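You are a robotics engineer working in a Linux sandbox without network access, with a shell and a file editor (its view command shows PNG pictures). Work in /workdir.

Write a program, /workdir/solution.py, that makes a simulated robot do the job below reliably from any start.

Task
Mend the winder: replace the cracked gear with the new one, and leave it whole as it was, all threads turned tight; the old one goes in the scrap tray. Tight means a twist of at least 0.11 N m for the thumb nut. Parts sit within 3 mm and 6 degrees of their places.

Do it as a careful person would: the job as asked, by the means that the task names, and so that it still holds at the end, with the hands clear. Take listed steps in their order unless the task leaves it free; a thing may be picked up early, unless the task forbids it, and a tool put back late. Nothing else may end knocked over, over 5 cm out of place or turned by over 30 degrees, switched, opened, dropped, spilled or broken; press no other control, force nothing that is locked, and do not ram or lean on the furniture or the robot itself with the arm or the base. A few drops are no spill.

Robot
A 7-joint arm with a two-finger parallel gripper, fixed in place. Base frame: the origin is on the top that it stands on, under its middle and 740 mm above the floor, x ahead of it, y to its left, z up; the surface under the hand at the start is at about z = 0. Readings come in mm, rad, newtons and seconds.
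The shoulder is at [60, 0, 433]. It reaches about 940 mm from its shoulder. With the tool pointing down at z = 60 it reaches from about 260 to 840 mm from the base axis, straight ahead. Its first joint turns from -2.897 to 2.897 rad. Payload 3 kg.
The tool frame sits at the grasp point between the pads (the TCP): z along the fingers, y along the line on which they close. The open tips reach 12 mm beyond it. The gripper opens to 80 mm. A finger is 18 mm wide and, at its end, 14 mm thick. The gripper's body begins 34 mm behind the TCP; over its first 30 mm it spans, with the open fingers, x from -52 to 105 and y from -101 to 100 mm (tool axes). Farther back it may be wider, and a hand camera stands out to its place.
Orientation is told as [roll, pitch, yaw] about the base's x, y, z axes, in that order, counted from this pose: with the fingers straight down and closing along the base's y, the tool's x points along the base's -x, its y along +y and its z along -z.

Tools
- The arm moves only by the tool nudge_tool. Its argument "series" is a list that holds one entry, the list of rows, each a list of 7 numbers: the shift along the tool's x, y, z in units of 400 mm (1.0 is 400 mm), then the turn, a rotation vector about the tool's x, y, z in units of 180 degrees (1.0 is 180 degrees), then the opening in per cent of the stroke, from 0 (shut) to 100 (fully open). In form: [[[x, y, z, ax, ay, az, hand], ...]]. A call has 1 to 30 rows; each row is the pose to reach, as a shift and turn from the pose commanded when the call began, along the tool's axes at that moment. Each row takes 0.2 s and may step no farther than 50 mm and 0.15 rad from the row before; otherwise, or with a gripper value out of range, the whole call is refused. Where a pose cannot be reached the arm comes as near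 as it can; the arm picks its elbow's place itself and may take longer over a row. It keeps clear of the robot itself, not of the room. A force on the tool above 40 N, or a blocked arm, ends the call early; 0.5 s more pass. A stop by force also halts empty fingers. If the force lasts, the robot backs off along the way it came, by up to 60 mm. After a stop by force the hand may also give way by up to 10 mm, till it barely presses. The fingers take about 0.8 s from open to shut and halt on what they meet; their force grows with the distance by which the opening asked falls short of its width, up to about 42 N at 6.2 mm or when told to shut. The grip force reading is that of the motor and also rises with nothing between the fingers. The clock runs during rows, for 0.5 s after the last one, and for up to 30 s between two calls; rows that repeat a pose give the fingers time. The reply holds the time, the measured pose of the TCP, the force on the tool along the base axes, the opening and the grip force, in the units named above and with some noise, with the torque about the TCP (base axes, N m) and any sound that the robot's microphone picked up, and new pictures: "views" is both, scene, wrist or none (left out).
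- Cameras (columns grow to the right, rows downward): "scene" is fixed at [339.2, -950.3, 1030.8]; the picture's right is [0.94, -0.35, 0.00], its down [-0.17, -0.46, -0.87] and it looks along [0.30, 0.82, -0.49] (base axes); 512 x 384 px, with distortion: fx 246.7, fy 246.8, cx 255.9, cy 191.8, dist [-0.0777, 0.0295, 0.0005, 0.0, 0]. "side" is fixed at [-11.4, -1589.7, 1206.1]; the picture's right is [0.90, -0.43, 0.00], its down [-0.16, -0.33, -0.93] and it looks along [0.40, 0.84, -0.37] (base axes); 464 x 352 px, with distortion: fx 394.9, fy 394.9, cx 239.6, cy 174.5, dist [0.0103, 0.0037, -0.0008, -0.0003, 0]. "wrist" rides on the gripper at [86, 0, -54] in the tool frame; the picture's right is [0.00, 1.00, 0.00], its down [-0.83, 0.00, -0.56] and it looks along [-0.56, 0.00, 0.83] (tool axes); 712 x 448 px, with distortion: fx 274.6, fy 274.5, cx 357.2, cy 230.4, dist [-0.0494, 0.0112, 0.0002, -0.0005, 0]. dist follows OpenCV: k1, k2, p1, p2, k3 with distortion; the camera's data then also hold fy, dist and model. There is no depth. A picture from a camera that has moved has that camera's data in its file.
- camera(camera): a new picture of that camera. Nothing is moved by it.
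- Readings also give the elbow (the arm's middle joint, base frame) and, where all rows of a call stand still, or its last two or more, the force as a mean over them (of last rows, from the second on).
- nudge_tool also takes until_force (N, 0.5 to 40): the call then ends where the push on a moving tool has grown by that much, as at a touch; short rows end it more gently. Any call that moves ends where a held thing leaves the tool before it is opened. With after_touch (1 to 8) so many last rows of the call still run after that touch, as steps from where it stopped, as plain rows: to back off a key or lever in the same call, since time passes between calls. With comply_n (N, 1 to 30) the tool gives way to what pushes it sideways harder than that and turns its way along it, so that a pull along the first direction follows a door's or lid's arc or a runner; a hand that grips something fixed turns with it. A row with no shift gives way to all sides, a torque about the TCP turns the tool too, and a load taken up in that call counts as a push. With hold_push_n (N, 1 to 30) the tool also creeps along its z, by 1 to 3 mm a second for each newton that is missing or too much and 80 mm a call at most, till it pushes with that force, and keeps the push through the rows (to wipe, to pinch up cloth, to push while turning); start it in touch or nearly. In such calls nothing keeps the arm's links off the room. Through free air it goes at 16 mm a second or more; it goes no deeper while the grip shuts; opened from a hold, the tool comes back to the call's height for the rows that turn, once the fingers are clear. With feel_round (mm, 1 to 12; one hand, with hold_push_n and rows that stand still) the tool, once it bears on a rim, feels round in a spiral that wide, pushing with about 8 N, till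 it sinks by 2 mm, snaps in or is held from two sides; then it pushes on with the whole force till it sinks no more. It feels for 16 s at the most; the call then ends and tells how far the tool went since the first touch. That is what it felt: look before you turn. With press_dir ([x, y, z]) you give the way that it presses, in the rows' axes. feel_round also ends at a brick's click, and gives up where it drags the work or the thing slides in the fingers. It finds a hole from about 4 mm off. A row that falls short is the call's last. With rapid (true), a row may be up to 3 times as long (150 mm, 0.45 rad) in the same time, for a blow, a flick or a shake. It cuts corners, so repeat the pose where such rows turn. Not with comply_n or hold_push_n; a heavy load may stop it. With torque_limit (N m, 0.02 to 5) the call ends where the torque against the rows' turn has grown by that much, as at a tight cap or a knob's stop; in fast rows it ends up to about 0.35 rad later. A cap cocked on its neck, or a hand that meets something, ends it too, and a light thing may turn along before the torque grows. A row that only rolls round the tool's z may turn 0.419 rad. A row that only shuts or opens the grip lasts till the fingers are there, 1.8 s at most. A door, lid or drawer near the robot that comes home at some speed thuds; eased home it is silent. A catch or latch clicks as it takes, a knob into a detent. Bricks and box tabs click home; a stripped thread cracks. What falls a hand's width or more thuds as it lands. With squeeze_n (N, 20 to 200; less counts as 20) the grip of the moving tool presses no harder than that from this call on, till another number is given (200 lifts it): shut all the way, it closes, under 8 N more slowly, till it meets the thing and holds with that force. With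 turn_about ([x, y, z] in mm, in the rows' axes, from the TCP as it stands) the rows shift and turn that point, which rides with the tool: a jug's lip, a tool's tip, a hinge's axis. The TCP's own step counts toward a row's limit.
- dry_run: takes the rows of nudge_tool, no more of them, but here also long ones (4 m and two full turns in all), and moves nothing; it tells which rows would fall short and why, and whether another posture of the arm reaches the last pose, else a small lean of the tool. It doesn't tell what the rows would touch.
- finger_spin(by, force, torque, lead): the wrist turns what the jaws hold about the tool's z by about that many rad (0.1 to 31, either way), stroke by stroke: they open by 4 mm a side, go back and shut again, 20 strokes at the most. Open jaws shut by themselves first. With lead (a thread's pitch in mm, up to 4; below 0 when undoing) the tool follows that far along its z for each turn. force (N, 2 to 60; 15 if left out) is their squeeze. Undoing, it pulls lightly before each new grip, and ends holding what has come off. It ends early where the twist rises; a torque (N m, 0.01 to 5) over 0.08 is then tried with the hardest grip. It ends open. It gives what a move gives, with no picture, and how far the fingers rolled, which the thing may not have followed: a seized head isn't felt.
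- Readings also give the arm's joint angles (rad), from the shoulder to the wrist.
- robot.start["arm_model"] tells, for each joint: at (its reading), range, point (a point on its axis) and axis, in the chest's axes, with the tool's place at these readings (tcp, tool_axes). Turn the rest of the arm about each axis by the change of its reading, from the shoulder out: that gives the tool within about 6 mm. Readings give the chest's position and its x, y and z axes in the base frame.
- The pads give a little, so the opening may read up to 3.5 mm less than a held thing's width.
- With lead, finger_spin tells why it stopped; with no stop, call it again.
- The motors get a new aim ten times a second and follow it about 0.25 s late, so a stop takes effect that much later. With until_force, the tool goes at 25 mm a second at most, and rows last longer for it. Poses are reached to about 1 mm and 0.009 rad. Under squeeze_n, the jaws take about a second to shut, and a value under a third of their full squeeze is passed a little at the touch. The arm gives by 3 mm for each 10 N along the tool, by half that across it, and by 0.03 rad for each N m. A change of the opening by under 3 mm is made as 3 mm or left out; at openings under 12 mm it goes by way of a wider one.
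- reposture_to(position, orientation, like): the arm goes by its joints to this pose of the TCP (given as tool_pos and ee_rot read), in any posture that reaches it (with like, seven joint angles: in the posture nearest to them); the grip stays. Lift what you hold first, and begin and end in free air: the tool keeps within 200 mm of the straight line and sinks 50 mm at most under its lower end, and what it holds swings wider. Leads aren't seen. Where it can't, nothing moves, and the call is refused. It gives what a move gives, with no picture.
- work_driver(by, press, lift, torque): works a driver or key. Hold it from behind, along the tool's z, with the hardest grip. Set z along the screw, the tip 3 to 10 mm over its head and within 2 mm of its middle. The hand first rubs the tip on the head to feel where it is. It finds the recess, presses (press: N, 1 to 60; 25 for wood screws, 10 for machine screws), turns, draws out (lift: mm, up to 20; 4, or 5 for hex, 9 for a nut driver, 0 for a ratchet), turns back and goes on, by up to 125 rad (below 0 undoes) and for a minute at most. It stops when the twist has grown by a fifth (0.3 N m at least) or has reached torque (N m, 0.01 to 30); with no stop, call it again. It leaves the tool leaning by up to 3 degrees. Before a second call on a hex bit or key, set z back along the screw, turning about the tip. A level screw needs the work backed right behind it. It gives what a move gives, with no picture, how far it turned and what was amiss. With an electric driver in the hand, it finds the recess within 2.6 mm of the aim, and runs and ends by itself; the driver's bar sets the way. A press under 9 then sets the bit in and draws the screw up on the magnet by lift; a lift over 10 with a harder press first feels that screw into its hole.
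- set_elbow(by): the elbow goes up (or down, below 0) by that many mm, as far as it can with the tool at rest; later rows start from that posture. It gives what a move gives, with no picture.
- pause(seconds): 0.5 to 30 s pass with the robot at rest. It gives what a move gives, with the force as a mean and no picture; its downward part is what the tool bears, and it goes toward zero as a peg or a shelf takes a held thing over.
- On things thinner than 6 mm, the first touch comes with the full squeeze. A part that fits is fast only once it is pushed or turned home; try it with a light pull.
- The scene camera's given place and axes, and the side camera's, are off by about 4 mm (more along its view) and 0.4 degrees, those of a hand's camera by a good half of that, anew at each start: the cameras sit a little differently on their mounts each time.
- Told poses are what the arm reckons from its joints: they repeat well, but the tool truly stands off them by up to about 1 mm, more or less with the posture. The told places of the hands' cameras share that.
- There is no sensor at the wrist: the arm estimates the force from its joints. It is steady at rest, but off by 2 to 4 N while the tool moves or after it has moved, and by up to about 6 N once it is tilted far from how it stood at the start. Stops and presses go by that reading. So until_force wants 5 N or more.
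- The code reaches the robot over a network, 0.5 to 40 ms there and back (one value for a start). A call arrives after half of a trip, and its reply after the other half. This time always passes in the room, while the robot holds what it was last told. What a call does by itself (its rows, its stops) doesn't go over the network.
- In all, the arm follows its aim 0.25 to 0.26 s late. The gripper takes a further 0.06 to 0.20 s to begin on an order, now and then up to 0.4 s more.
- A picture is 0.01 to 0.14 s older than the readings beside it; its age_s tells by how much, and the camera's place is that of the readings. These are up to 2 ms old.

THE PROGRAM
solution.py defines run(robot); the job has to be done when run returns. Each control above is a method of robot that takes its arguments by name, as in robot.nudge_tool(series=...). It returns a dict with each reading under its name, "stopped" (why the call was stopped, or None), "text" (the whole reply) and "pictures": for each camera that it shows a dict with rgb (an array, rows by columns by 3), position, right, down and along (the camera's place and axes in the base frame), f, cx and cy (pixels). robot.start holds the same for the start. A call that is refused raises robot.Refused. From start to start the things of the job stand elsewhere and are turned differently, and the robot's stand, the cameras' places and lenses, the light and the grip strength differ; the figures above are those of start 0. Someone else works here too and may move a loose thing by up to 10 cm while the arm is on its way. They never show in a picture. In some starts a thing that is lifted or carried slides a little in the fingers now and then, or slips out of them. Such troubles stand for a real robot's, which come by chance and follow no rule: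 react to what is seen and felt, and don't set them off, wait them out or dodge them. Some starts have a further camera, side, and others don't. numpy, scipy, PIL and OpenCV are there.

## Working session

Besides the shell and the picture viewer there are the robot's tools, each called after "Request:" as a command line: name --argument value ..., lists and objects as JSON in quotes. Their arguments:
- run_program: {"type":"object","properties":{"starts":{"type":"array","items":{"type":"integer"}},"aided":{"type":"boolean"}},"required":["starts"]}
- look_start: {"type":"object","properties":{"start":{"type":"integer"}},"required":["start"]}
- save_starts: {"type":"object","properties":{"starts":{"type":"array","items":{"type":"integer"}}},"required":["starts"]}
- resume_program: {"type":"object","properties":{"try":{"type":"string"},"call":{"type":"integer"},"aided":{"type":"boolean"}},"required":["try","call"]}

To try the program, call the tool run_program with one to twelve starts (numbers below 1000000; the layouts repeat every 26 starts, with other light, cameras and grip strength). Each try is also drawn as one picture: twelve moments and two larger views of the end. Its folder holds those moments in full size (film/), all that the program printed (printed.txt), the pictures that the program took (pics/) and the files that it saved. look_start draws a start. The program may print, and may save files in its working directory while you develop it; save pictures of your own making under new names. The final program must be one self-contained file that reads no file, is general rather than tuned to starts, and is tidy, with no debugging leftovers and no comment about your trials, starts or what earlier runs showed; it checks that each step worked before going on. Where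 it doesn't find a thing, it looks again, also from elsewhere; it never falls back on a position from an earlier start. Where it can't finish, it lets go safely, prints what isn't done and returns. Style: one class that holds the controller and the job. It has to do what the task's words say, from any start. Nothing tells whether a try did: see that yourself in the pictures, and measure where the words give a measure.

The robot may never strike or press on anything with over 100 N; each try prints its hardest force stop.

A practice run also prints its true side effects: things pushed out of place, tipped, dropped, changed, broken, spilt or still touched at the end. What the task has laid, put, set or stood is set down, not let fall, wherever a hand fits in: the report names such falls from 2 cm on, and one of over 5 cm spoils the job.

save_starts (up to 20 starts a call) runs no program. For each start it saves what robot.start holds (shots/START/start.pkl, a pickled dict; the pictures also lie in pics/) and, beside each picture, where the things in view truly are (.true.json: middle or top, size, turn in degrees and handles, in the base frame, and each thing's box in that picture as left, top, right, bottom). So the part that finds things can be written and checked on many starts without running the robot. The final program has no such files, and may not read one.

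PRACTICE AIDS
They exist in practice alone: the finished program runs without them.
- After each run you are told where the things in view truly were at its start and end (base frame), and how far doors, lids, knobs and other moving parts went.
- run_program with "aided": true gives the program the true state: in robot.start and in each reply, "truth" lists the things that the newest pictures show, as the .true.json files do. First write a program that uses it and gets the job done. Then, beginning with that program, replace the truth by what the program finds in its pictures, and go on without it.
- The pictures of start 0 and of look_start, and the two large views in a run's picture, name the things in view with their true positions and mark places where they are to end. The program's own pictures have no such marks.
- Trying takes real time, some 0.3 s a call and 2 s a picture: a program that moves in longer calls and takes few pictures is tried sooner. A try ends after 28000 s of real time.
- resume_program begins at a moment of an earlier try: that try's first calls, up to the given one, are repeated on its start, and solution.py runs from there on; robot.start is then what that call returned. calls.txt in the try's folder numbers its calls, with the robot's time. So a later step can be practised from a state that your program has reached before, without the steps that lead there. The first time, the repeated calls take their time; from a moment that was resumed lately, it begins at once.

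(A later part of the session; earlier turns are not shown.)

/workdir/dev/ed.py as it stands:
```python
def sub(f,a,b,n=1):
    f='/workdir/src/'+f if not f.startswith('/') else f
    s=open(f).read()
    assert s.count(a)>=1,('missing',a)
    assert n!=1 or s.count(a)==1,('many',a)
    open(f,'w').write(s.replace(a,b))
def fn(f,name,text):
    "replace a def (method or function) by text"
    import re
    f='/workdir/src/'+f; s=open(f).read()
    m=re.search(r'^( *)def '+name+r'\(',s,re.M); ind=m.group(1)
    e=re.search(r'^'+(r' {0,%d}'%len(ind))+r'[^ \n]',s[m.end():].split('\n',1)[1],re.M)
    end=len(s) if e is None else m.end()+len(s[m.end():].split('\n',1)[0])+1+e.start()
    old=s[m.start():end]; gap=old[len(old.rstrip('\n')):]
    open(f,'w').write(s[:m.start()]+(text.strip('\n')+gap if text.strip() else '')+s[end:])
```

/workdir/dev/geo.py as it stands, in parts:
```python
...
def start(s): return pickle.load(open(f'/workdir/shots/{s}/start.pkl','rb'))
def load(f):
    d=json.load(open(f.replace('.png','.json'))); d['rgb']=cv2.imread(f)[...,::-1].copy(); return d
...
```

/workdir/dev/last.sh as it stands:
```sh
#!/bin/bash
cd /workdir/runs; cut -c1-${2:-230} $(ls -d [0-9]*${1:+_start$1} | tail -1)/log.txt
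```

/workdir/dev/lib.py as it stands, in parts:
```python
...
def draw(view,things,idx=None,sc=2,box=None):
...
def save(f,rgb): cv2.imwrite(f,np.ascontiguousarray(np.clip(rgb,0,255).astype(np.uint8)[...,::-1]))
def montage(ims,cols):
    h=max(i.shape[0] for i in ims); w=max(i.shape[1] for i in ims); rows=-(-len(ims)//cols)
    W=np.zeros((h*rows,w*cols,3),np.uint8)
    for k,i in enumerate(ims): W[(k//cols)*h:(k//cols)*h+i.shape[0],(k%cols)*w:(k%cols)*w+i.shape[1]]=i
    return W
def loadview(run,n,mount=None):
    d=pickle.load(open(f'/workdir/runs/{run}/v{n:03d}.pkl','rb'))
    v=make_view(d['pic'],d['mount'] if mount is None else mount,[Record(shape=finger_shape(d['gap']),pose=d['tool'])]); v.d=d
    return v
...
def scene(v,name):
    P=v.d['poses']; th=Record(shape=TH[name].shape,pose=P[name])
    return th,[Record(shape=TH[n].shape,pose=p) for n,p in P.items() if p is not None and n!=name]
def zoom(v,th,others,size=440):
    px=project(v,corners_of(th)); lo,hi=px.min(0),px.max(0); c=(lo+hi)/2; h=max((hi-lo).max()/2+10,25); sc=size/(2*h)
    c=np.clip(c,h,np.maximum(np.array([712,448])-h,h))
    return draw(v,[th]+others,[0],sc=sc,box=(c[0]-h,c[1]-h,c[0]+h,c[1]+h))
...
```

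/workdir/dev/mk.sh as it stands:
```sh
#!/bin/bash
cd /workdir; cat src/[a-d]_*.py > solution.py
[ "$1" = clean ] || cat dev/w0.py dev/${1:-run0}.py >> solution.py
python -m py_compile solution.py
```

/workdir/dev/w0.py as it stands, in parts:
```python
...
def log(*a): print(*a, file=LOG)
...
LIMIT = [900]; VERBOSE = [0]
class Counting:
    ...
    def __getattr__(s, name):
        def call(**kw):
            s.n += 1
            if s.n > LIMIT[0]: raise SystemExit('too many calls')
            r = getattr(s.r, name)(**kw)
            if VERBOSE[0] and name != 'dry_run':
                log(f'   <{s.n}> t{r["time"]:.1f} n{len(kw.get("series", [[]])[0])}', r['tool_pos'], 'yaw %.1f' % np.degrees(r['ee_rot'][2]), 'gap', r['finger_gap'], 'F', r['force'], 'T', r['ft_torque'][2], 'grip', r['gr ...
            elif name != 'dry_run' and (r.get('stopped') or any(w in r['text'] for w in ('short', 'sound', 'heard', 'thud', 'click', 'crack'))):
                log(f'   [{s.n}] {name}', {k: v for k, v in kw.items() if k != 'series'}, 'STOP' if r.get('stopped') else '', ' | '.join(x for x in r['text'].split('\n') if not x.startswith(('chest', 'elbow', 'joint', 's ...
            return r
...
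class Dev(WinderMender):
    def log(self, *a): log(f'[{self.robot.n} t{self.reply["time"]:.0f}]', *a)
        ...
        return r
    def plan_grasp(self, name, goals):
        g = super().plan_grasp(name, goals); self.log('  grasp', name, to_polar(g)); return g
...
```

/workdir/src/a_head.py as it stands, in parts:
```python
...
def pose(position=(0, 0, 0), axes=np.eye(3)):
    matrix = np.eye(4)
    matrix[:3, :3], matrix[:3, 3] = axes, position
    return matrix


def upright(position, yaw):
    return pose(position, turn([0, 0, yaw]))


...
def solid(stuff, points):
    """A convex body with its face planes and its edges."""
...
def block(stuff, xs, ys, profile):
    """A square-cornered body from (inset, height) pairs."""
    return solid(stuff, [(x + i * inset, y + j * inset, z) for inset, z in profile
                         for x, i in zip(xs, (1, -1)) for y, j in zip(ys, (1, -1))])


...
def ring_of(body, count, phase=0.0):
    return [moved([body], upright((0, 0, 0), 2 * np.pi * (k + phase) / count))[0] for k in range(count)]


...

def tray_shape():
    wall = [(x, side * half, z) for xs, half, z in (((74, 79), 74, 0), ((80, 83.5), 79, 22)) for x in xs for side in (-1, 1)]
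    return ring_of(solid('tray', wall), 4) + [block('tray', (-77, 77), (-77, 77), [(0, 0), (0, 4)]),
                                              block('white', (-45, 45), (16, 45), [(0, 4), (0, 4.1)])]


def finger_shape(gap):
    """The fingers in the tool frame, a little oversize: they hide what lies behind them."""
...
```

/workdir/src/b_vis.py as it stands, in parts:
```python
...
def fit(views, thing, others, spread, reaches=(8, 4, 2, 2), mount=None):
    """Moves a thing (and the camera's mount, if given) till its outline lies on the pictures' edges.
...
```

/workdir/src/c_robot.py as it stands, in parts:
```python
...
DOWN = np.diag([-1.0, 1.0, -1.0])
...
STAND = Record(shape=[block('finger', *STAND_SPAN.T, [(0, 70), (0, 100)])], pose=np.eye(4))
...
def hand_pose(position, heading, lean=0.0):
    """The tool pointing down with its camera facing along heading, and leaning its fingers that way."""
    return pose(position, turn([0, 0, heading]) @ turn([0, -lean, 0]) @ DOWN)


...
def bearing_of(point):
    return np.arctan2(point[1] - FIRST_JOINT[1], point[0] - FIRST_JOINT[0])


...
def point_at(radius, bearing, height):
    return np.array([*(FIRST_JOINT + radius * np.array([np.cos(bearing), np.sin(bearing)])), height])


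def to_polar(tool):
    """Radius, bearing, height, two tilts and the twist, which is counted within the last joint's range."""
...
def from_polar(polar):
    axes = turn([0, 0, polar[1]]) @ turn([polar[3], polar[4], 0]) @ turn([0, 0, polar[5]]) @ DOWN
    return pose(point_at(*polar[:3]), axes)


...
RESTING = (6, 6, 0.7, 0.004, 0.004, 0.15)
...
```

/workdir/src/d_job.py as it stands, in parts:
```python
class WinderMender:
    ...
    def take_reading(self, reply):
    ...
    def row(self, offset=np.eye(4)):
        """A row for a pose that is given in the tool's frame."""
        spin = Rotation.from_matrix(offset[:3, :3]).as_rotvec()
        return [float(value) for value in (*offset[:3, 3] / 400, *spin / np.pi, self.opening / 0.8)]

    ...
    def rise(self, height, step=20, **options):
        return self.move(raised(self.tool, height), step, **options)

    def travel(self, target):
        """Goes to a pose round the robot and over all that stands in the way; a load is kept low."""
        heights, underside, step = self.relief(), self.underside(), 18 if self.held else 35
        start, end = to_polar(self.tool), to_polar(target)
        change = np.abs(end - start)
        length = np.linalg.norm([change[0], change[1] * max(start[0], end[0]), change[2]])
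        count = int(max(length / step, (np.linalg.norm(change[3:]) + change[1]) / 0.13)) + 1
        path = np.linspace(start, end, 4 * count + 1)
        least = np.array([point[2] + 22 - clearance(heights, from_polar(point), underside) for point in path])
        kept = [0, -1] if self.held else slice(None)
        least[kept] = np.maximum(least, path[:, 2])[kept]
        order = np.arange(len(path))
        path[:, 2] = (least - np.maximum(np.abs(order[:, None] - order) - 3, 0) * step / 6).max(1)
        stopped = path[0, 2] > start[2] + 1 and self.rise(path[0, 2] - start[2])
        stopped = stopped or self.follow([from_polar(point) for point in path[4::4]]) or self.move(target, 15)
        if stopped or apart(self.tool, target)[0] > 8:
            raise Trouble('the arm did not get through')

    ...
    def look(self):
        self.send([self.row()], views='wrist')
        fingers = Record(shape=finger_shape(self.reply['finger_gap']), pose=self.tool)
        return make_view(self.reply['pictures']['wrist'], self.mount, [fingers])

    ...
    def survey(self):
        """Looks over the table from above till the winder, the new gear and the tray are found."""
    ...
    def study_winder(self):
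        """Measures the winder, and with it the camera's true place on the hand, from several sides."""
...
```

```bash
cd /workdir && ls runs | tail -5 && dev/last.sh 8 260 | head -60; tail -30 runs/028_start8/calls.txt | cut -c1-250
```

```text
025_start1
026_start1
027_start1
028_start3
028_start8
[5 t7]   seek winder v5 0.91 (302.0,101.0,-0.7 y-135.0 t0.3) true [300.0, 103.0, 43.0] y-135.0 t0
[8 t11]   seek winder v8 0.89 (299.8,100.9,-0.2 y-135.0 t0.2) true [300.0, 103.0, 43.0] y-135.0 t0
[8 t11]   seek new gear v5 0.12 (541.0,141.0,0.0 y2.5 t0.0) true [170.0, -174.0, 22.0] y160.0 t0
[8 t11]   seek tray v5 0.26 (525.5,2.7,0.1 y45.9 t0.0) true [580.0, 495.0, 4.0] y-135.0 tNone
[8 t11]   seek new gear v8 0.74 (168.6,-176.6,-0.1 y-1.9 t0.0) true [170.0, -174.0, 22.0] y160.0 t0
[11 t17]   seek new gear v11 0.96 (167.8,-173.7,-0.1 y-1.7 t0.0) true [170.0, -174.0, 22.0] y160.0 t0
[11 t17]   seek tray v8 0.36 (43.2,-98.0,-0.0 y90.2 t0.0) true [580.0, 495.0, 4.0] y-135.0 tNone
[14 t22]   seek tray v14 0.22 (-51.0,-43.8,0.0 y-10.9 t0.1) true [580.0, 495.0, 4.0] y-135.0 tNone
[14 t22]   seek tray v11 0.47 (56.2,-36.8,0.0 y90.1 t0.1) true [580.0, 495.0, 4.0] y-135.0 tNone
[17 t25]   seek tray v17 0.20 (-53.3,-43.5,-0.0 y-10.0 t0.1) true [580.0, 495.0, 4.0] y-135.0 tNone
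[17 t25]   seek tray v14 0.24 (-111.4,-258.5,-0.3 y-45.0 t0.1) true [580.0, 495.0, 4.0] y-135.0 tNone
[17 t25]   seek tray v17 0.18 (-113.1,-256.6,0.0 y-44.9 t0.0) true [580.0, 495.0, 4.0] y-135.0 tNone
[20 t28]   seek tray v20 0.41 (559.6,10.4,-0.4 y133.9 t0.0) true [580.0, 495.0, 4.0] y-135.0 tNone
[24 t35]   seek tray v24 0.25 (662.4,133.7,0.1 y45.2 t0.0) true [580.0, 495.0, 4.0] y-135.0 tNone
[24 t35]   seek tray v24 0.52 (583.7,498.3,-1.0 y-135.3 t0.5) true [580.0, 495.0, 4.0] y-135.0 tNone
[27 t41]   seek tray v27 0.78 (580.9,493.4,-1.4 y-134.9 t0.2) true [580.0, 495.0, 4.0] y-135.0 tNone
[27 t41] === step 0 done
   cpu 5.2 mount [0. 0. 0.]
   [34] nudge_tool {}  tool_pos: [324.5, 125.5, 179.9] | force: [-1.0, -1.8, 0.6] | ft_torque: [0.33, 0.16, -0.03] | finger_gap: 80.0 | out of reach, approached as far as the arm can: row 4 (row 4: the arm would meet the ro
   [35] nudge_tool {}  tool_pos: [324.5, 125.5, 179.8] | force: [-0.9, -1.6, 0.9] | ft_torque: [0.34, 0.04, -0.08] | finger_gap: 80.0 | out of reach, approached as far as the arm can: row 1 (row 1: the arm would meet the ro
   [37] nudge_tool {} STOP tool_pos: [324.3, 125.6, 179.6] | force: [-0.9, -2.1, 1.4] | ft_torque: [0.28, 0.1, -0.12] | finger_gap: 80.0 | stopped in row 4: the arm was blocked (arm near the robot's body); the commanded pose is
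[37 t54] TROUBLE the arm did not get through
   [44] nudge_tool {}  tool_pos: [324.1, 125.8, 179.7] | force: [-0.7, 0.0, -0.1] | ft_torque: [0.1, 0.06, -0.18] | finger_gap: 80.0 | out of reach, approached as far as the arm can: row 5 (row 5: the arm would meet the rob
   [45] nudge_tool {}  tool_pos: [324.3, 125.9, 179.8] | force: [-0.7, -0.1, -0.2] | ft_torque: [0.1, 0.05, -0.18] | finger_gap: 80.0 | out of reach, approached as far as the arm can: row 1 (row 1: the arm would meet the ro
[49 t68] === step 1 done
   cpu 0.6 mount [ 0.21 -0.65 -1.85]
   [51] nudge_tool {}  tool_pos: [319.9, 120.7, 172.0] | force: [-0.9, 0.1, -0.5] | ft_torque: [-0.03, 0.1, 0.08] | finger_gap: 37.0 | out of reach, approached as far as the arm can: row 3 (row 3: the arm would meet the rob
   [52] nudge_tool {}  tool_pos: [319.9, 120.6, 171.9] | force: [-1.0, 0.1, -0.5] | ft_torque: [0.05, 0.14, 0.13] | finger_gap: 37.0 | out of reach, approached as far as the arm can: row 1 (row 1: the arm would meet the rob
[52 t71] TROUBLE the arm did not get through
   [54] nudge_tool {}  tool_pos: [319.9, 120.6, 171.9] | force: [-1.1, 0.0, -0.2] | ft_torque: [0.05, 0.2, 0.06] | finger_gap: 37.0 | out of reach, approached as far as the arm can: row 1 (row 1: the arm would meet the robo
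   [55] nudge_tool {}  tool_pos: [319.9, 120.6, 171.9] | force: [-1.0, -0.2, -0.3] | ft_torque: [0.07, 0.19, 0.07] | finger_gap: 37.0 | out of reach, approached as far as the arm can: row 1 (row 1: the arm would meet the ro
[55 t74] TROUBLE the arm did not get through
   [57] nudge_tool {}  tool_pos: [319.9, 120.6, 171.9] | force: [-0.9, -0.1, -0.4] | ft_torque: [0.06, 0.19, 0.05] | finger_gap: 37.0 | out of reach, approached as far as the arm can: row 1 (row 1: the arm would meet the ro
   [58] nudge_tool {}  tool_pos: [319.9, 120.6, 171.9] | force: [-0.9, -0.1, -0.4] | ft_torque: [0.06, 0.2, 0.06] | finger_gap: 37.0 | out of reach, approached as far as the arm can: row 1 (row 1: the arm would meet the rob
[58 t76] TROUBLE the arm did not get through
   [60] nudge_tool {}  tool_pos: [319.9, 120.6, 171.9] | force: [-1.0, -0.1, -0.4] | ft_torque: [0.05, 0.19, 0.05] | finger_gap: 37.0 | out of reach, approached as far as the arm can: row 1 (row 1: the arm would meet the ro
   [61] nudge_tool {}  tool_pos: [319.9, 120.6, 171.9] | force: [-0.8, 0.0, -0.3] | ft_torque: [0.06, 0.24, 0.05] | finger_gap: 37.0 | out of reach, approached as far as the arm can: row 1 (row 1: the arm would meet the rob
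[61 t78] TROUBLE the arm did not get through
   [63] nudge_tool {}  tool_pos: [319.9, 120.6, 171.9] | force: [-1.1, -0.1, -0.3] | ft_torque: [0.06, 0.19, 0.06] | finger_gap: 37.0 | out of reach, approached as far as the arm can: row 1 (row 1: the arm would meet the ro
   [64] nudge_tool {}  tool_pos: [319.9, 120.6, 171.9] | force: [-1.1, 0.0, -0.4] | ft_torque: [0.06, 0.2, 0.05] | finger_gap: 37.0 | out of reach, approached as far as the arm can: row 1 (row 1: the arm would meet the robo
[64 t81] TROUBLE the arm did not get through
[66 t83] LEFT ['take the nut off', 'take the crank off', 'take the bobbin off', 'scrap the old gear', 'fit the new gear', 'fit the bobbin', 'fit the crank', 'screw the nut on', 'check the winder']
37 54.1 s nudge_tool
38 55.6 s nudge_tool
39 56.3 s nudge_tool
40 57.0 s nudge_tool
41 59.3 s nudge_tool
42 60.0 s nudge_tool
43 60.7 s nudge_tool
44 62.3 s nudge_tool
45 63.0 s nudge_tool
46 63.7 s nudge_tool
47 66.2 s nudge_tool
48 67.0 s nudge_tool
49 67.7 s nudge_tool
50 69.6 s nudge_tool
51 70.7 s nudge_tool
52 71.4 s nudge_tool
53 72.3 s nudge_tool
54 73.0 s nudge_tool
55 73.7 s nudge_tool
56 74.7 s nudge_tool
57 75.4 s nudge_tool
58 76.1 s nudge_tool
59 77.0 s nudge_tool
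60 77.7 s nudge_tool
61 78.4 s nudge_tool
62 79.3 s nudge_tool
63 80.1 s nudge_tool
64 80.8 s nudge_tool
65 81.9 s nudge_tool
66 83.4 s nudge_tool
```

```bash
cd /workdir && ls runs/028_start8 runs/028_start8/film; cat runs/028_start8/printed.txt | head -20; python - <<'E'
import pickle,numpy as np
d=pickle.load(open('shots/8/start.pkl','rb'))
print(d.keys()); 
import pprint; pprint.pprint(d['arm_model']); print(d['joint angles'])
E
```

```text
runs/028_start8:
calls.txt
film
film.png
log.txt
pics
printed.txt
solution.py
state0.pkl
state1.pkl
v005.pkl
v008.pkl
v011.pkl
v014.pkl
v017.pkl
v020.pkl
v024.pkl
v027.pkl
v030.pkl
v033.pkl
v036.pkl
v040.pkl
v043.pkl
v046.pkl
v049.pkl

runs/028_start8/film:
00_0s.png
01_5s.png
02_16s.png
03_22s.png
04_27s.png
05_40s.png
06_45s.png
07_57s.png
08_62s.png
09_68s.png
10_78s.png
11_83s.png
Trouble: the arm did not get through.
Trouble: the arm did not get through.
Trouble: the arm did not get through.
Trouble: the arm did not get through.
Trouble: the arm did not get through.
Trouble: the arm did not get through.
LEFT ['take the nut off', 'take the crank off', 'take the bobbin off', 'scrap the old gear', 'fit the new gear', 'fit the bobbin', 'fit the crank', 'screw the nut on', 'check the winder']
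dict_keys(['stopped', 'text', 'time', 'tool_pos', 'ee_rot', 'force', 'ft_torque', 'finger_gap', 'grip_force', 'joint angles', 'elbow', 'chest position', 'chest axes', 'pictures', 'arm_model'])
{'at': [0.97162, -0.27192, 0.04171, 2.75832, 0.01885, 0.6552, 0.99746],
 'axis': [[0.0, 0.0, 1.0],
          [-0.8258, 0.5639, 0.0],
          [-0.1514, -0.2218, 0.9633],
          [-0.8477, 0.5303, -0.0112],
          [0.3305, 0.5117, -0.7931],
          [-0.8397, 0.543, 0.0003],
          [-0.0004, 0.0, -1.0]],
 'point': [[60.0, 0.0, 0.0],
           [60.0, 0.0, 0.0],
           [12.1, -70.1, 304.4],
           [54.1, -2.6, 326.6],
           [215.2, 249.7, 72.3],
           [215.2, 249.7, 72.3],
           [263.0, 323.6, -34.7]],
 'range': [[-2.86234, 2.86234],
           [-1.72788, 1.72788],
           [-2.86234, 2.86234],
           [0.10472, 3.03687],
           [-2.86234, 2.86234],
           [-0.57596, 3.12414],
           [-3.64774, 2.07694]],
 'slides': [False, False, False, False, False, False, False],
 'tcp': [262.9, 323.6, -134.7],
 'tool_axes': [[-1.0, 0.0007, 0.0004],
               [0.0007, 1.0, 0.0],
               [-0.0004, 0.0, -1.0]]}
[0.972, -0.272, 0.042, 2.758, 0.019, 0.654, 0.998]
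```

View /workdir/runs/028_start8/film.png

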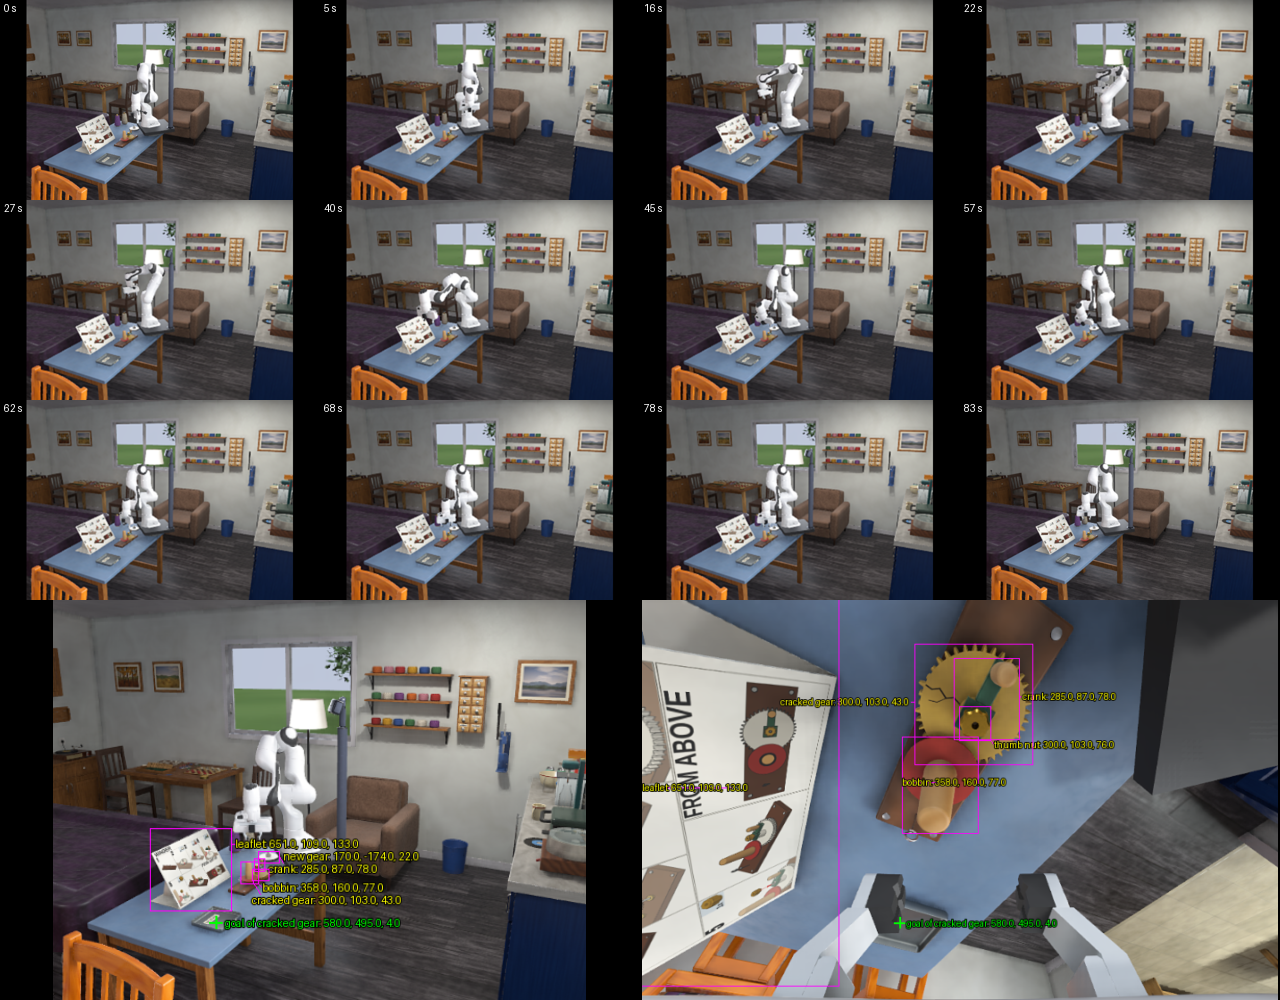

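```bash
cd /workdir && cat > dev/x1.py <<'E'
def run(robot):
    m = Dev(Counting(robot, 0)); LIMIT[0] = 100000
    b = bearing_of(m.tool[:3,3])
    def rows_to(*targets):
        ends = [to_polar(t) for t in (m.tool, *targets)]
        path = np.concatenate([np.linspace(s, e, 6)[1:] for s, e in zip(ends, ends[1:])])
        return [m.row(np.linalg.inv(m.tool) @ from_polar(p)) for p in path]
    r = robot.dry_run(series=[rows_to(hand_pose((324,125,180), np.radians(45-46)))]); log(r)
    r = robot.dry_run(series=[rows_to(hand_pose((300,103,85), np.radians(0)))]); log(r)
    for bearing in (0.4,):
      for rad in (230, 260, 290, 320):
        for z in (45, 85, 120, 180):
            s = ''
            for tw in range(-110, 210, 20):
                p = point_at(rad, bearing, z); h = bearing + np.radians(tw)
                r = robot.dry_run(series=[rows_to(hand_pose(point_at(400, bearing, 200), h), hand_pose(p, h))])
                f = r.get('would fall short')
                s += ' .' if not f else (' R' if 'meet' in r['text'] else ' J')
            log(bearing, rad, z, s)
E
dev/mk.sh x1
```

```text
(no output)
```

Request:
run_program --starts '[8]'

```text
start 8: the program ran to its end; ended at 2 s after 258 calls; force stops 0; side effects: none; picture: runs/029_start8/film.png
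truly, at the start (base frame, mm): new gear middle [170.0, -174.0, 22.0], turned 160.0 degrees; bobbin middle [358.0, 160.0, 77.0], turned -135.0 degrees; crank middle [285.0, 87.0, 78.0], turned -135.0 degrees; thumb nut middle [300.0, 103.0, 76.0], turned -135.0 degrees; cracked gear middle [300.0, 103.0, 43.0], turned -135.0 degrees; scrap tray top [580.0, 495.0, 4.0], turned -135.0 degrees
truly, at the end (base frame, mm): new gear middle [170.0, -174.0, 22.0], turned 160.0 degrees; bobbin middle [358.0, 160.0, 77.0], turned -135.0 degrees; crank middle [285.0, 87.0, 78.0], turned -135.0 degrees; thumb nut middle [300.0, 103.0, 76.0], turned -135.0 degrees; cracked gear middle [300.0, 103.0, 43.0], turned -135.0 degrees; scrap tray top [580.0, 495.0, 4.0], turned -135.0 degrees
```

```bash
cd /workdir && dev/last.sh 8 900
```

```text
{'stopped': None, 'text': 'every row is in reach', 'every row is in reach': '', 'pictures': {}}
{'stopped': None, 'text': 'every row is in reach', 'every row is in reach': '', 'pictures': {}}
0.4 230 45  . . . . . . . . . . . . . . J .
0.4 230 85  . . . . . . . . . . . . . . J .
0.4 230 120  . . . . . . . . . . . . . . J .
0.4 230 180  R R R R R R R R R R R R R R J R
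0.4 260 45  . . . . . . . . . . . . . . J .
0.4 260 85  . . . . . . . . . . . . . . J .
0.4 260 120  . . . . . . . . . . . . . . J .
0.4 260 180  . . . . . . . . . . . . . . J R
0.4 290 45  . . . . . . . . . . . . . . J .
0.4 290 85  . . . . . . . . . . . . . . J .
0.4 290 120  . . . . . . . . . . . . . . J .
0.4 290 180  . . . . . . . . . . . . . . J .
0.4 320 45  . . . . . . . . . . . . . . J .
0.4 320 85  . . . . . . . . . . . . . . J .
0.4 320 120  . . . . . . . . . . . . . . J .
0.4 320 180  . . . . . . . . . . . . . . J .
```

```bash
cd /workdir && python - <<'E'
import sys; sys.path.insert(0,'dev')
from ed import *
sub('/workdir/dev/w0.py',"""    def plan_grasp(self""","""    def travel(self, target):
        try: super().travel(target)
        finally: self.log('  travel', to_polar(target), 'q', np.array(self.reply['joint angles']))
    def plan_grasp(self""")
sub('/workdir/dev/w0.py',"""if not x.startswith(('chest', 'elbow', 'joint', 'stops so', 'time', 'grip_f', 'ee_rot', 'pict')))[:200])""","""if not x.startswith(('chest', 'elbow', 'joint', 'stops so', 'time', 'grip_f', 'ee_rot', 'pict', 'ft_t', 'finger_gap')))[:330])""")
E
cat > dev/x1.py <<'E'
def run(robot):
    m = Dev(Counting(robot, 0))
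    m.survey()
    try: m.study_winder()
    except Trouble as e: log(e)
    log(m.reply['text'])
    log(robot.set_elbow(by=300)['text'])
E
dev/mk.sh x1
```

```text
(no output)
```

Request:
run_program --starts '[8]'

```text
start 8: the program ran to its end; ended at 55 s after 38 calls; force stops 0; side effects: none; picture: runs/030_start8/film.png
truly, at the start (base frame, mm): new gear middle [170.0, -174.0, 22.0], turned 160.0 degrees; bobbin middle [358.0, 160.0, 77.0], turned -135.0 degrees; crank middle [285.0, 87.0, 78.0], turned -135.0 degrees; thumb nut middle [300.0, 103.0, 76.0], turned -135.0 degrees; cracked gear middle [300.0, 103.0, 43.0], turned -135.0 degrees; scrap tray top [580.0, 495.0, 4.0], turned -135.0 degrees
truly, at the end (base frame, mm): new gear middle [170.0, -174.0, 22.0], turned 160.0 degrees; bobbin middle [358.0, 160.0, 77.0], turned -135.0 degrees; crank middle [285.0, 87.0, 78.0], turned -135.0 degrees; thumb nut middle [300.0, 103.0, 76.0], turned -135.0 degrees; cracked gear middle [300.0, 103.0, 43.0], turned -135.0 degrees; scrap tray top [580.0, 495.0, 4.0], turned -135.0 degrees; leaflet middle [651.0, 109.0, 133.0], turned -135.0 degrees
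```

```bash
cd /workdir && dev/last.sh 8 500 | grep -v seek
```

```text
[4 t6]   travel [350.     1.35 380.     0.     0.5    0.  ] q [ 1.24 -0.22  0.11  2.41  0.02  1.45 -0.01]
[7 t11]   travel [300.     0.4  380.    -0.     0.55   0.  ] q [ 0.79 -0.37 -0.38  2.53 -0.09  1.51  0.11]
[10 t17]   travel [300.    -1.02 380.     0.     0.55   0.  ] q [-0.02 -0.58 -0.94  2.51 -0.31  1.57  0.37]
[13 t20]   travel [300.    -1.7  380.    -0.     0.55   0.  ] q [-0.52 -0.75 -1.08  2.5  -0.43  1.64  0.52]
[16 t23]   travel [300.    -1.66 380.     0.     0.55   0.  ] q [-0.49 -0.74 -1.07  2.5  -0.42  1.64  0.51]
[19 t27]   travel [350.    -1.35 380.    -0.     0.5    0.  ] q [-0.13 -0.56 -1.13  2.4  -0.37  1.54  0.4 ]
[23 t34]   travel [519.71   0.02 380.    -0.     0.32   0.  ] q [ 0.85  0.23 -0.88  1.96  0.17  1.36 -0.13]
[26 t40]   travel [680.     0.76 380.     0.     0.15   0.  ] q [ 1.12  0.59 -0.48  1.39  0.25  1.36 -0.14]
[29 t46]   travel [292.82   0.44 180.    -0.15   0.42   0.34] q [ 1.11  0.07 -0.6   2.77 -0.12  0.75 -0.17]
[32 t49]   travel [292.82   0.44 180.    -0.     0.    -0.46] q [ 1.24 -0.08 -0.92  3.03 -0.38  0.18  0.71]
   [34] nudge_tool {}  tool_pos: [324.8, 125.9, 179.8] | force: [0.0, -1.5, 0.3] | out of reach, approached as far as the arm can: row 5 (row 5: the arm would meet the robot's body; short by 0.0 mm and 0.157 rad)
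   [35] nudge_tool {}  tool_pos: [324.7, 125.9, 179.7] | force: [0.0, -1.8, 0.3] | out of reach, approached as far as the arm can: row 1 (row 1: the arm would meet the robot's body; short by 0.0 mm and 0.122 rad)
[35 t52]   travel [292.82   0.44 180.     0.03  -0.09   0.34] q [ 1.53 -0.11 -1.32  3.03 -0.68  0.13  0.49]
   [37] nudge_tool {} STOP tool_pos: [324.8, 125.5, 179.6] | force: [-0.7, -1.7, 1.6] | stopped in row 4: the arm was blocked (arm near the robot's body); the commanded pose is now the measured one
[37 t54]   travel [292.82   0.44 180.    -0.     0.     1.14] q [ 1.55 -0.11 -1.34  3.02 -0.7   0.14  0.29]
the arm did not get through
time: 54.0
tool_pos: [324.8, 125.5, 179.6]
ee_rot: [0.003, -0.042, 0.621]
force: [-0.7, -1.7, 1.6]
ft_torque: [0.37, 0.02, -0.1]
finger_gap: 80.0
grip_force: 0.0
joint angles: [1.555, -0.112, -1.34, 3.025, -0.703, 0.138, 0.29]
elbow: [139.9, -17.9, 748.9]
joints allow a turn about the tool's z of: [1.745, 0.0]
chest position: [0.0, 0.0, 432.9]
chest axes: [[1.0, 0.0, 0.0], [0.0, 1.0, 0.0], [0.0, 0.0, 1.0]]
stops so far: 1
stopped in row 4: the arm was blocked (arm near the robot's body); the commanded pose is now the measured one
time: 54.8
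tool_pos: [324.7, 125.6, 179.6]
ee_rot: [0.003, -0.042, 0.621]
force: [-0.7, -1.5, 1.7]
ft_torque: [0.36, 0.03, -0.1]
finger_gap: 80.0
grip_force: 0.0
joint angles: [1.555, -0.112, -1.34, 3.025, -0.703, 0.138, 0.29]
elbow: [139.9, -17.9, 748.9]
out of reach, approached as far as the arm can: row 1
chest position: [0.0, 0.0, 432.9]
chest axes: [[1.0, 0.0, 0.0], [0.0, 1.0, 0.0], [0.0, 0.0, 1.0]]
stops so far: 1
```

```bash
cd /workdir && cat > dev/x1.py <<'E'
def run(robot):
    m = Dev(Counting(robot, 0))
    def q(tag, r):
        m.take_reading(r); log(tag, 't', r['time'], np.array(r['tool_pos']), np.array(r['joint angles']), r['elbow'], [x for x in r['text'].split('\n') if 'reach' in x or 'stop' in x or 'elbow' in x][1:])
    m.rise(60)
    m.travel(hand_pose(point_at(300, 0.4, 380), 0.4, -0.55))
    m.travel(hand_pose(point_at(300, -1.3, 380), -1.3, -0.55))
    q('elbow', robot.set_elbow(by=100))
    q('elbow', robot.set_elbow(by=100))
    m.travel(hand_pose(point_at(400, 0.6, 380), 0.6, 0))
    q('elbow', robot.set_elbow(by=100))
    m.travel(hand_pose(point_at(330, -0.6, 380), 0.6, 0))
    def rp(target):
        j = list(m.reply['joint angles']); b = bearing_of(target[:3, 3])
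        like = [b, j[1], 0, j[3], 0, j[5], -to_polar(target)[5]]
        q('repost', robot.reposture_to(position=[float(x) for x in target[:3, 3]], orientation=[float(x) for x in Rotation.from_matrix(target[:3, :3] @ DOWN).as_euler('xyz')], like=[float(x) for x in like]))
    rp(m.tool)
    rp(hand_pose(point_at(330, 0.9, 380), 0.6, 0))
    rp(hand_pose(point_at(600, -0.5, 400), 0.6, 0))
    rp(hand_pose(point_at(600, -0.45, 400), 0.6, 0))
    m.travel(hand_pose(point_at(600, 0.6, 400), 0.6, 0))
    q('elbow', robot.set_elbow(by=100))
    m.travel(hand_pose(point_at(600, 0.6, 400), 3.6, 0))
    m.travel(hand_pose(point_at(300, 0.6, 400), 0.6, 0))
    q('elbow', robot.set_elbow(by=100))
E
dev/mk.sh x1
```

```text
(no output)
```

Request:
run_program --starts '[8]'

```text
start 8: the program ran to its end; ended at 54 s after 28 calls; force stops 0; side effects: none; picture: runs/031_start8/film.png
truly, at the start (base frame, mm): new gear middle [170.0, -174.0, 22.0], turned 160.0 degrees; bobbin middle [358.0, 160.0, 77.0], turned -135.0 degrees; crank middle [285.0, 87.0, 78.0], turned -135.0 degrees; thumb nut middle [300.0, 103.0, 76.0], turned -135.0 degrees; cracked gear middle [300.0, 103.0, 43.0], turned -135.0 degrees; scrap tray top [580.0, 495.0, 4.0], turned -135.0 degrees
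truly, at the end (base frame, mm): new gear middle [170.0, -174.0, 22.0], turned 160.0 degrees; bobbin middle [358.0, 160.0, 77.0], turned -135.0 degrees; crank middle [285.0, 87.0, 78.0], turned -135.0 degrees; thumb nut middle [300.0, 103.0, 76.0], turned -135.0 degrees; cracked gear middle [300.0, 103.0, 43.0], turned -135.0 degrees; scrap tray top [580.0, 495.0, 4.0], turned -135.0 degrees
```

```bash
cd /workdir && dev/last.sh 8 500 | grep -v seek
```

```text
[4 t6]   travel [300.     0.4  380.    -0.     0.55   0.  ] q [ 0.79 -0.36 -0.37  2.53 -0.09  1.51  0.11]
[6 t10]   travel [300.    -1.3  380.     0.     0.55   0.  ] q [-0.22 -0.64 -1.    2.51 -0.36  1.6   0.43]
elbow t 12.1 [ 140.5 -288.9  380. ] [-0.94 -0.36 -0.34  2.53 -0.09  1.51  0.1 ] [14.9, 14.1, 756.2] ['out of reach, approached as far as the arm can: row 1']
elbow t 12.9 [ 140.4 -288.9  380.1] [-0.94 -0.36 -0.35  2.53 -0.09  1.51  0.1 ] [14.9, 14.1, 756.2] ['out of reach, approached as far as the arm can: row 1']
[9 t19]   travel [400.    0.6 380.   -0.    0.    0. ] q [ 0.09 -0.44  0.5   2.61  0.26  0.94 -0.21]
elbow t 20.1 [390.2 225.3 380.1] [ 0.28 -0.4   0.31  2.61  0.16  0.92 -0.13] [3.1, 10.0, 754.7] ['out of reach, approached as far as the arm can: row 1']
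[11 t25]   travel [330.   -0.6 380.   -0.    0.    1.2] q [-0.24 -0.67 -0.36  2.8  -0.27  1.   -0.98]
repost t 26.4 [ 332.7 -186.5  380.1] [-0.57 -0.64 -0.03  2.81 -0.02  0.97 -1.18] [-43.1, 64.2, 736.0] []
repost t 29.5 [265.  258.2 380. ] [ 0.88 -0.64  0.03  2.81  0.02  0.97  0.29] [-20.1, -92.1, 735.8] []
repost t 32.5 [ 586.5 -288.1  400.1] [-0.5   0.18 -0.01  1.91  0.    1.04 -1.1 ] [181.9, -66.0, 728.9] []
repost t 33.3 [ 600.1 -261.   400.3] [-0.46  0.18  0.01  1.92 -0.    1.04 -1.05] [185.0, -61.1, 728.9] []
[13 t38]   travel [600.    0.6 400.   -0.    0.    0. ] q [ 0.21  0.2   0.41  1.91 -0.09  1.05  0.06]
elbow t 39.2 [555.7 339.4 400.2] [ 0.21  0.2   0.41  1.91 -0.09  1.05  0.06] [187.3, 60.9, 728.2] ['out of reach, approached as far as the arm can: row 1']
[16 t46]   travel [600.    0.6 400.   -0.    0.    3. ] q [-0.04  0.23  0.69  1.91 -0.17  1.06 -2.89]
[19 t52]   travel [300.    0.6 400.   -0.    0.    0. ] q [ 0.01 -0.92  0.57  2.82  0.48  1.19 -0.41]
elbow t 53.6 [307.8 169.1 400. ] [ 0.29 -0.82  0.3   2.84  0.25  1.11 -0.21] [-117.0, -27.1, 706.1] ['out of reach, approached as far as the arm can: row 1']
```

```bash
cd /workdir && grep -n "tray" runs/028_start3/log.txt | cut -c1-200; cat dev/lib.py
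```

```text
4:[8 t10]   seek tray v5 0.71 (194.1,-146.7,-0.7 y45.3 t0.1) true [198.0, -141.0, 4.0] y45.0 tNone
5:[12 t17]   seek tray v12 0.81 (196.7,-141.2,-0.6 y44.7 t0.1) true [198.0, -141.0, 4.0] y45.0 tNone
46:[184 t285]   measure tray v184 0.45 (197.2,-140.9,0.5 y44.6 t0.2) moved [0.54 0.38 1.11] true [198.0, -141.0, 4.0] y45.0 tNone
47:[184 t285]   seek tray v184 0.00 None true [198.0, -141.0, 4.0] y45.0 tNone
48:[188 t291]   seek tray v188 0.34 (420.7,235.9,0.0 y-45.9 t0.1) true [198.0, -141.0, 4.0] y45.0 tNone
49:[192 t296]   seek tray v192 0.45 (53.6,-39.7,-0.1 y90.1 t0.0) true [198.0, -141.0, 4.0] y45.0 tNone
50:[195 t300]   seek tray v195 0.78 (197.7,-141.8,-0.5 y44.6 t0.0) true [198.0, -141.0, 4.0] y45.0 tNone
import os,sys,pickle,time,json
src=''.join(open('/workdir/src/'+f).read() for f in sorted(os.listdir('/workdir/src')) if f.endswith('.py') and f[0] in 'abcd')
exec(compile(src,'solution','exec'))
np.set_printoptions(precision=2,suppress=True,linewidth=170)
def draw(view,things,idx=None,sc=2,box=None):
    im=cv2.resize(np.clip(view.rgb,0,255).astype(np.uint8),None,fx=sc,fy=sc,interpolation=cv2.INTER_CUBIC)
    for i in (range(len(things)) if idx is None else idx):
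        b=outline(view,things,i)
        if not len(b.points): continue
        px=project(view,apply(things[i].pose,b.points)); off,pl=find_edges(view,px,b,2)
        for q,o,w in zip(px,off,pl):
            col=(0,255,0) if (abs(o)<0.6 and w>.5) else (0,255,255) if (abs(o)<1.2 and w>.5) else (255,0,255)
            cv2.circle(im,tuple(np.round(((q+.5)*sc-.5)*16).astype(int)),12,col,-1,cv2.LINE_AA,4)
    if box: im=im[int(box[1]*sc):int(box[3]*sc),int(box[0]*sc):int(box[2]*sc)]
    return im
def save(f,rgb): cv2.imwrite(f,np.ascontiguousarray(np.clip(rgb,0,255).astype(np.uint8)[...,::-1]))
def montage(ims,cols):
    h=max(i.shape[0] for i in ims); w=max(i.shape[1] for i in ims); rows=-(-len(ims)//cols)
    W=np.zeros((h*rows,w*cols,3),np.uint8)
    for k,i in enumerate(ims): W[(k//cols)*h:(k//cols)*h+i.shape[0],(k%cols)*w:(k%cols)*w+i.shape[1]]=i
    return W
def loadview(run,n,mount=None):
    d=pickle.load(open(f'/workdir/runs/{run}/v{n:03d}.pkl','rb'))
    v=make_view(d['pic'],d['mount'] if mount is None else mount,[Record(shape=finger_shape(d['gap']),pose=d['tool'])]); v.d=d
    return v
TH=known_things()
def scene(v,name):
    P=v.d['poses']; th=Record(shape=TH[name].shape,pose=P[name])
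    return th,[Record(shape=TH[n].shape,pose=p) for n,p in P.items() if p is not None and n!=name]
def zoom(v,th,others,size=440):
    px=project(v,corners_of(th)); lo,hi=px.min(0),px.max(0); c=(lo+hi)/2; h=max((hi-lo).max()/2+10,25); sc=size/(2*h)
    c=np.clip(c,h,np.maximum(np.array([712,448])-h,h))
    return draw(v,[th]+others,[0],sc=sc,box=(c[0]-h,c[1]-h,c[0]+h,c[1]+h))
def overlay(run,n,name,spread=RESTING,size=440,guess=None):
    v=loadview(run,n); th,o=scene(v,name)
    if guess is not None: th.pose=guess
    r=fit([v],th,o,spread); th.pose=r.pose
    im=zoom(v,th,o,size).copy(); cv2.putText(im,f'{n} {r.match:.2f}',(5,20),0,.7,(255,255,255),2)
    return im
```

```bash
cd /workdir && python - <<'E'
exec(open('dev/lib.py').read())
v=loadview('028_start3',184); th,o=scene(v,'tray')
save('/tmp/a.png',draw(v,[th]+o,[0],sc=1.6))
for d in [(0,0),(5,0),(10,0),(20,0),(0,10),(0,20),(15,15),(40,0),(-20,10),(60,60)]:
    r=fit([v],Record(shape=th.shape,pose=pose([*d,0])@th.pose),o,RESTING); print(d,round(r.match,2),r.pose[:3,3])
E
```

```text
(0, 0) 0.45 [ 197.23 -140.87    0.5 ]
(5, 0) 0.53 [ 199.24 -142.24    0.03]
(10, 0) 0.1 [ 207.43 -140.91   -0.92]
(20, 0) 0.09 [ 214.35 -141.45   -0.53]
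(0, 10) 0.25 [ 195.81 -137.6    -0.93]
(0, 20) 0.05 [ 196.92 -121.7    -0.27]
(15, 15) 0.17 [ 212.74 -125.3    -1.03]
(40, 0) 0.04 [ 235.11 -143.15   -0.75]
(-20, 10) 0.1 [ 177.13 -131.9    -0.9 ]
(60, 60) 0.13 [257.71 -80.05  -1.14]
```

View /tmp/a.png

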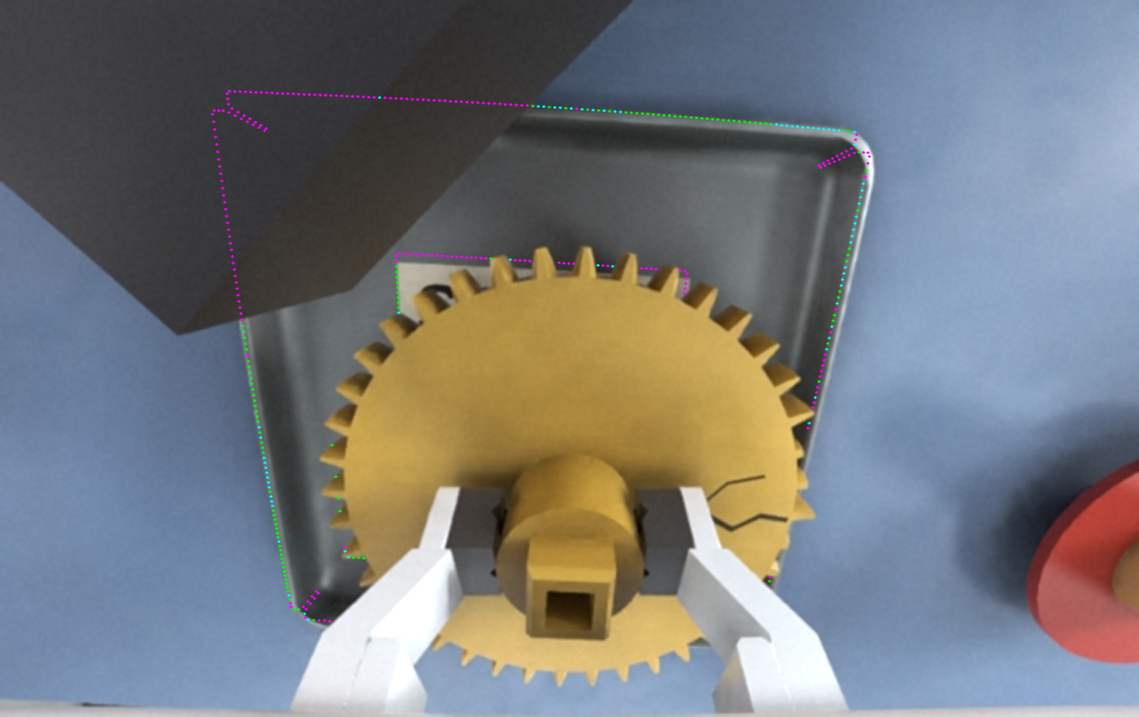

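```bash
cd /workdir && python - <<'E'
import sys; sys.path.insert(0,'dev')
from ed import *
fn('a_head.py','tray_shape','''
def tray_shape():
    end = np.array([(74, 70, 0), (79, 70, 0), (80, 74, 22), (83.5, 74, 22)])
    wall, corner = solid('tray', [*end, *end * [1, -1, 1]]), solid('tray', [*end, *end[:, [1, 0, 2]], (81, 81, 22)])
    return ring_of(wall, 4) + ring_of(corner, 4) + [block('tray', (-76, 76), (-76, 76), [(0, 0), (0, 4)]),
                                                    block('white', (-45, 45), (16, 44), [(0, 4), (0, 4.1)])]
''')
sub('d_job.py',"self.mount, [fingers])","self.mount, [fingers, STAND])")
sub('/workdir/dev/lib.py',"pose=d['tool'])])","pose=d['tool']),STAND])")
E
python - <<'E'
exec(open('/workdir/dev/lib.py').read())
ims=[]
for run,n in (('028_start3',184),('028_start3',12),('028_start8',27),('028_start3',195)):
    v=loadview(run,n); 
    p=upright((198,-141,0),np.radians(45)) if '3' in run[-1] else upright((580,495,0),np.radians(-135))
    v.d['poses']['tray']=p
    th,o=scene(v,'tray'); r=fit([v],th,o,RESTING); th.pose=r.pose; print(r.match,r.pose[:3,3])
    ims.append(zoom(v,th,o,560))
save('/tmp/a.png',montage(ims,2))
E
```

```text
0.7334489508145398 [ 198.46 -142.22    0.3 ]
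0.8498065254543785 [ 196.43 -140.96   -0.34]
0.7691166204798833 [581.33 493.69  -1.  ]
0.8188378048148683 [ 197.39 -141.3    -0.05]
```

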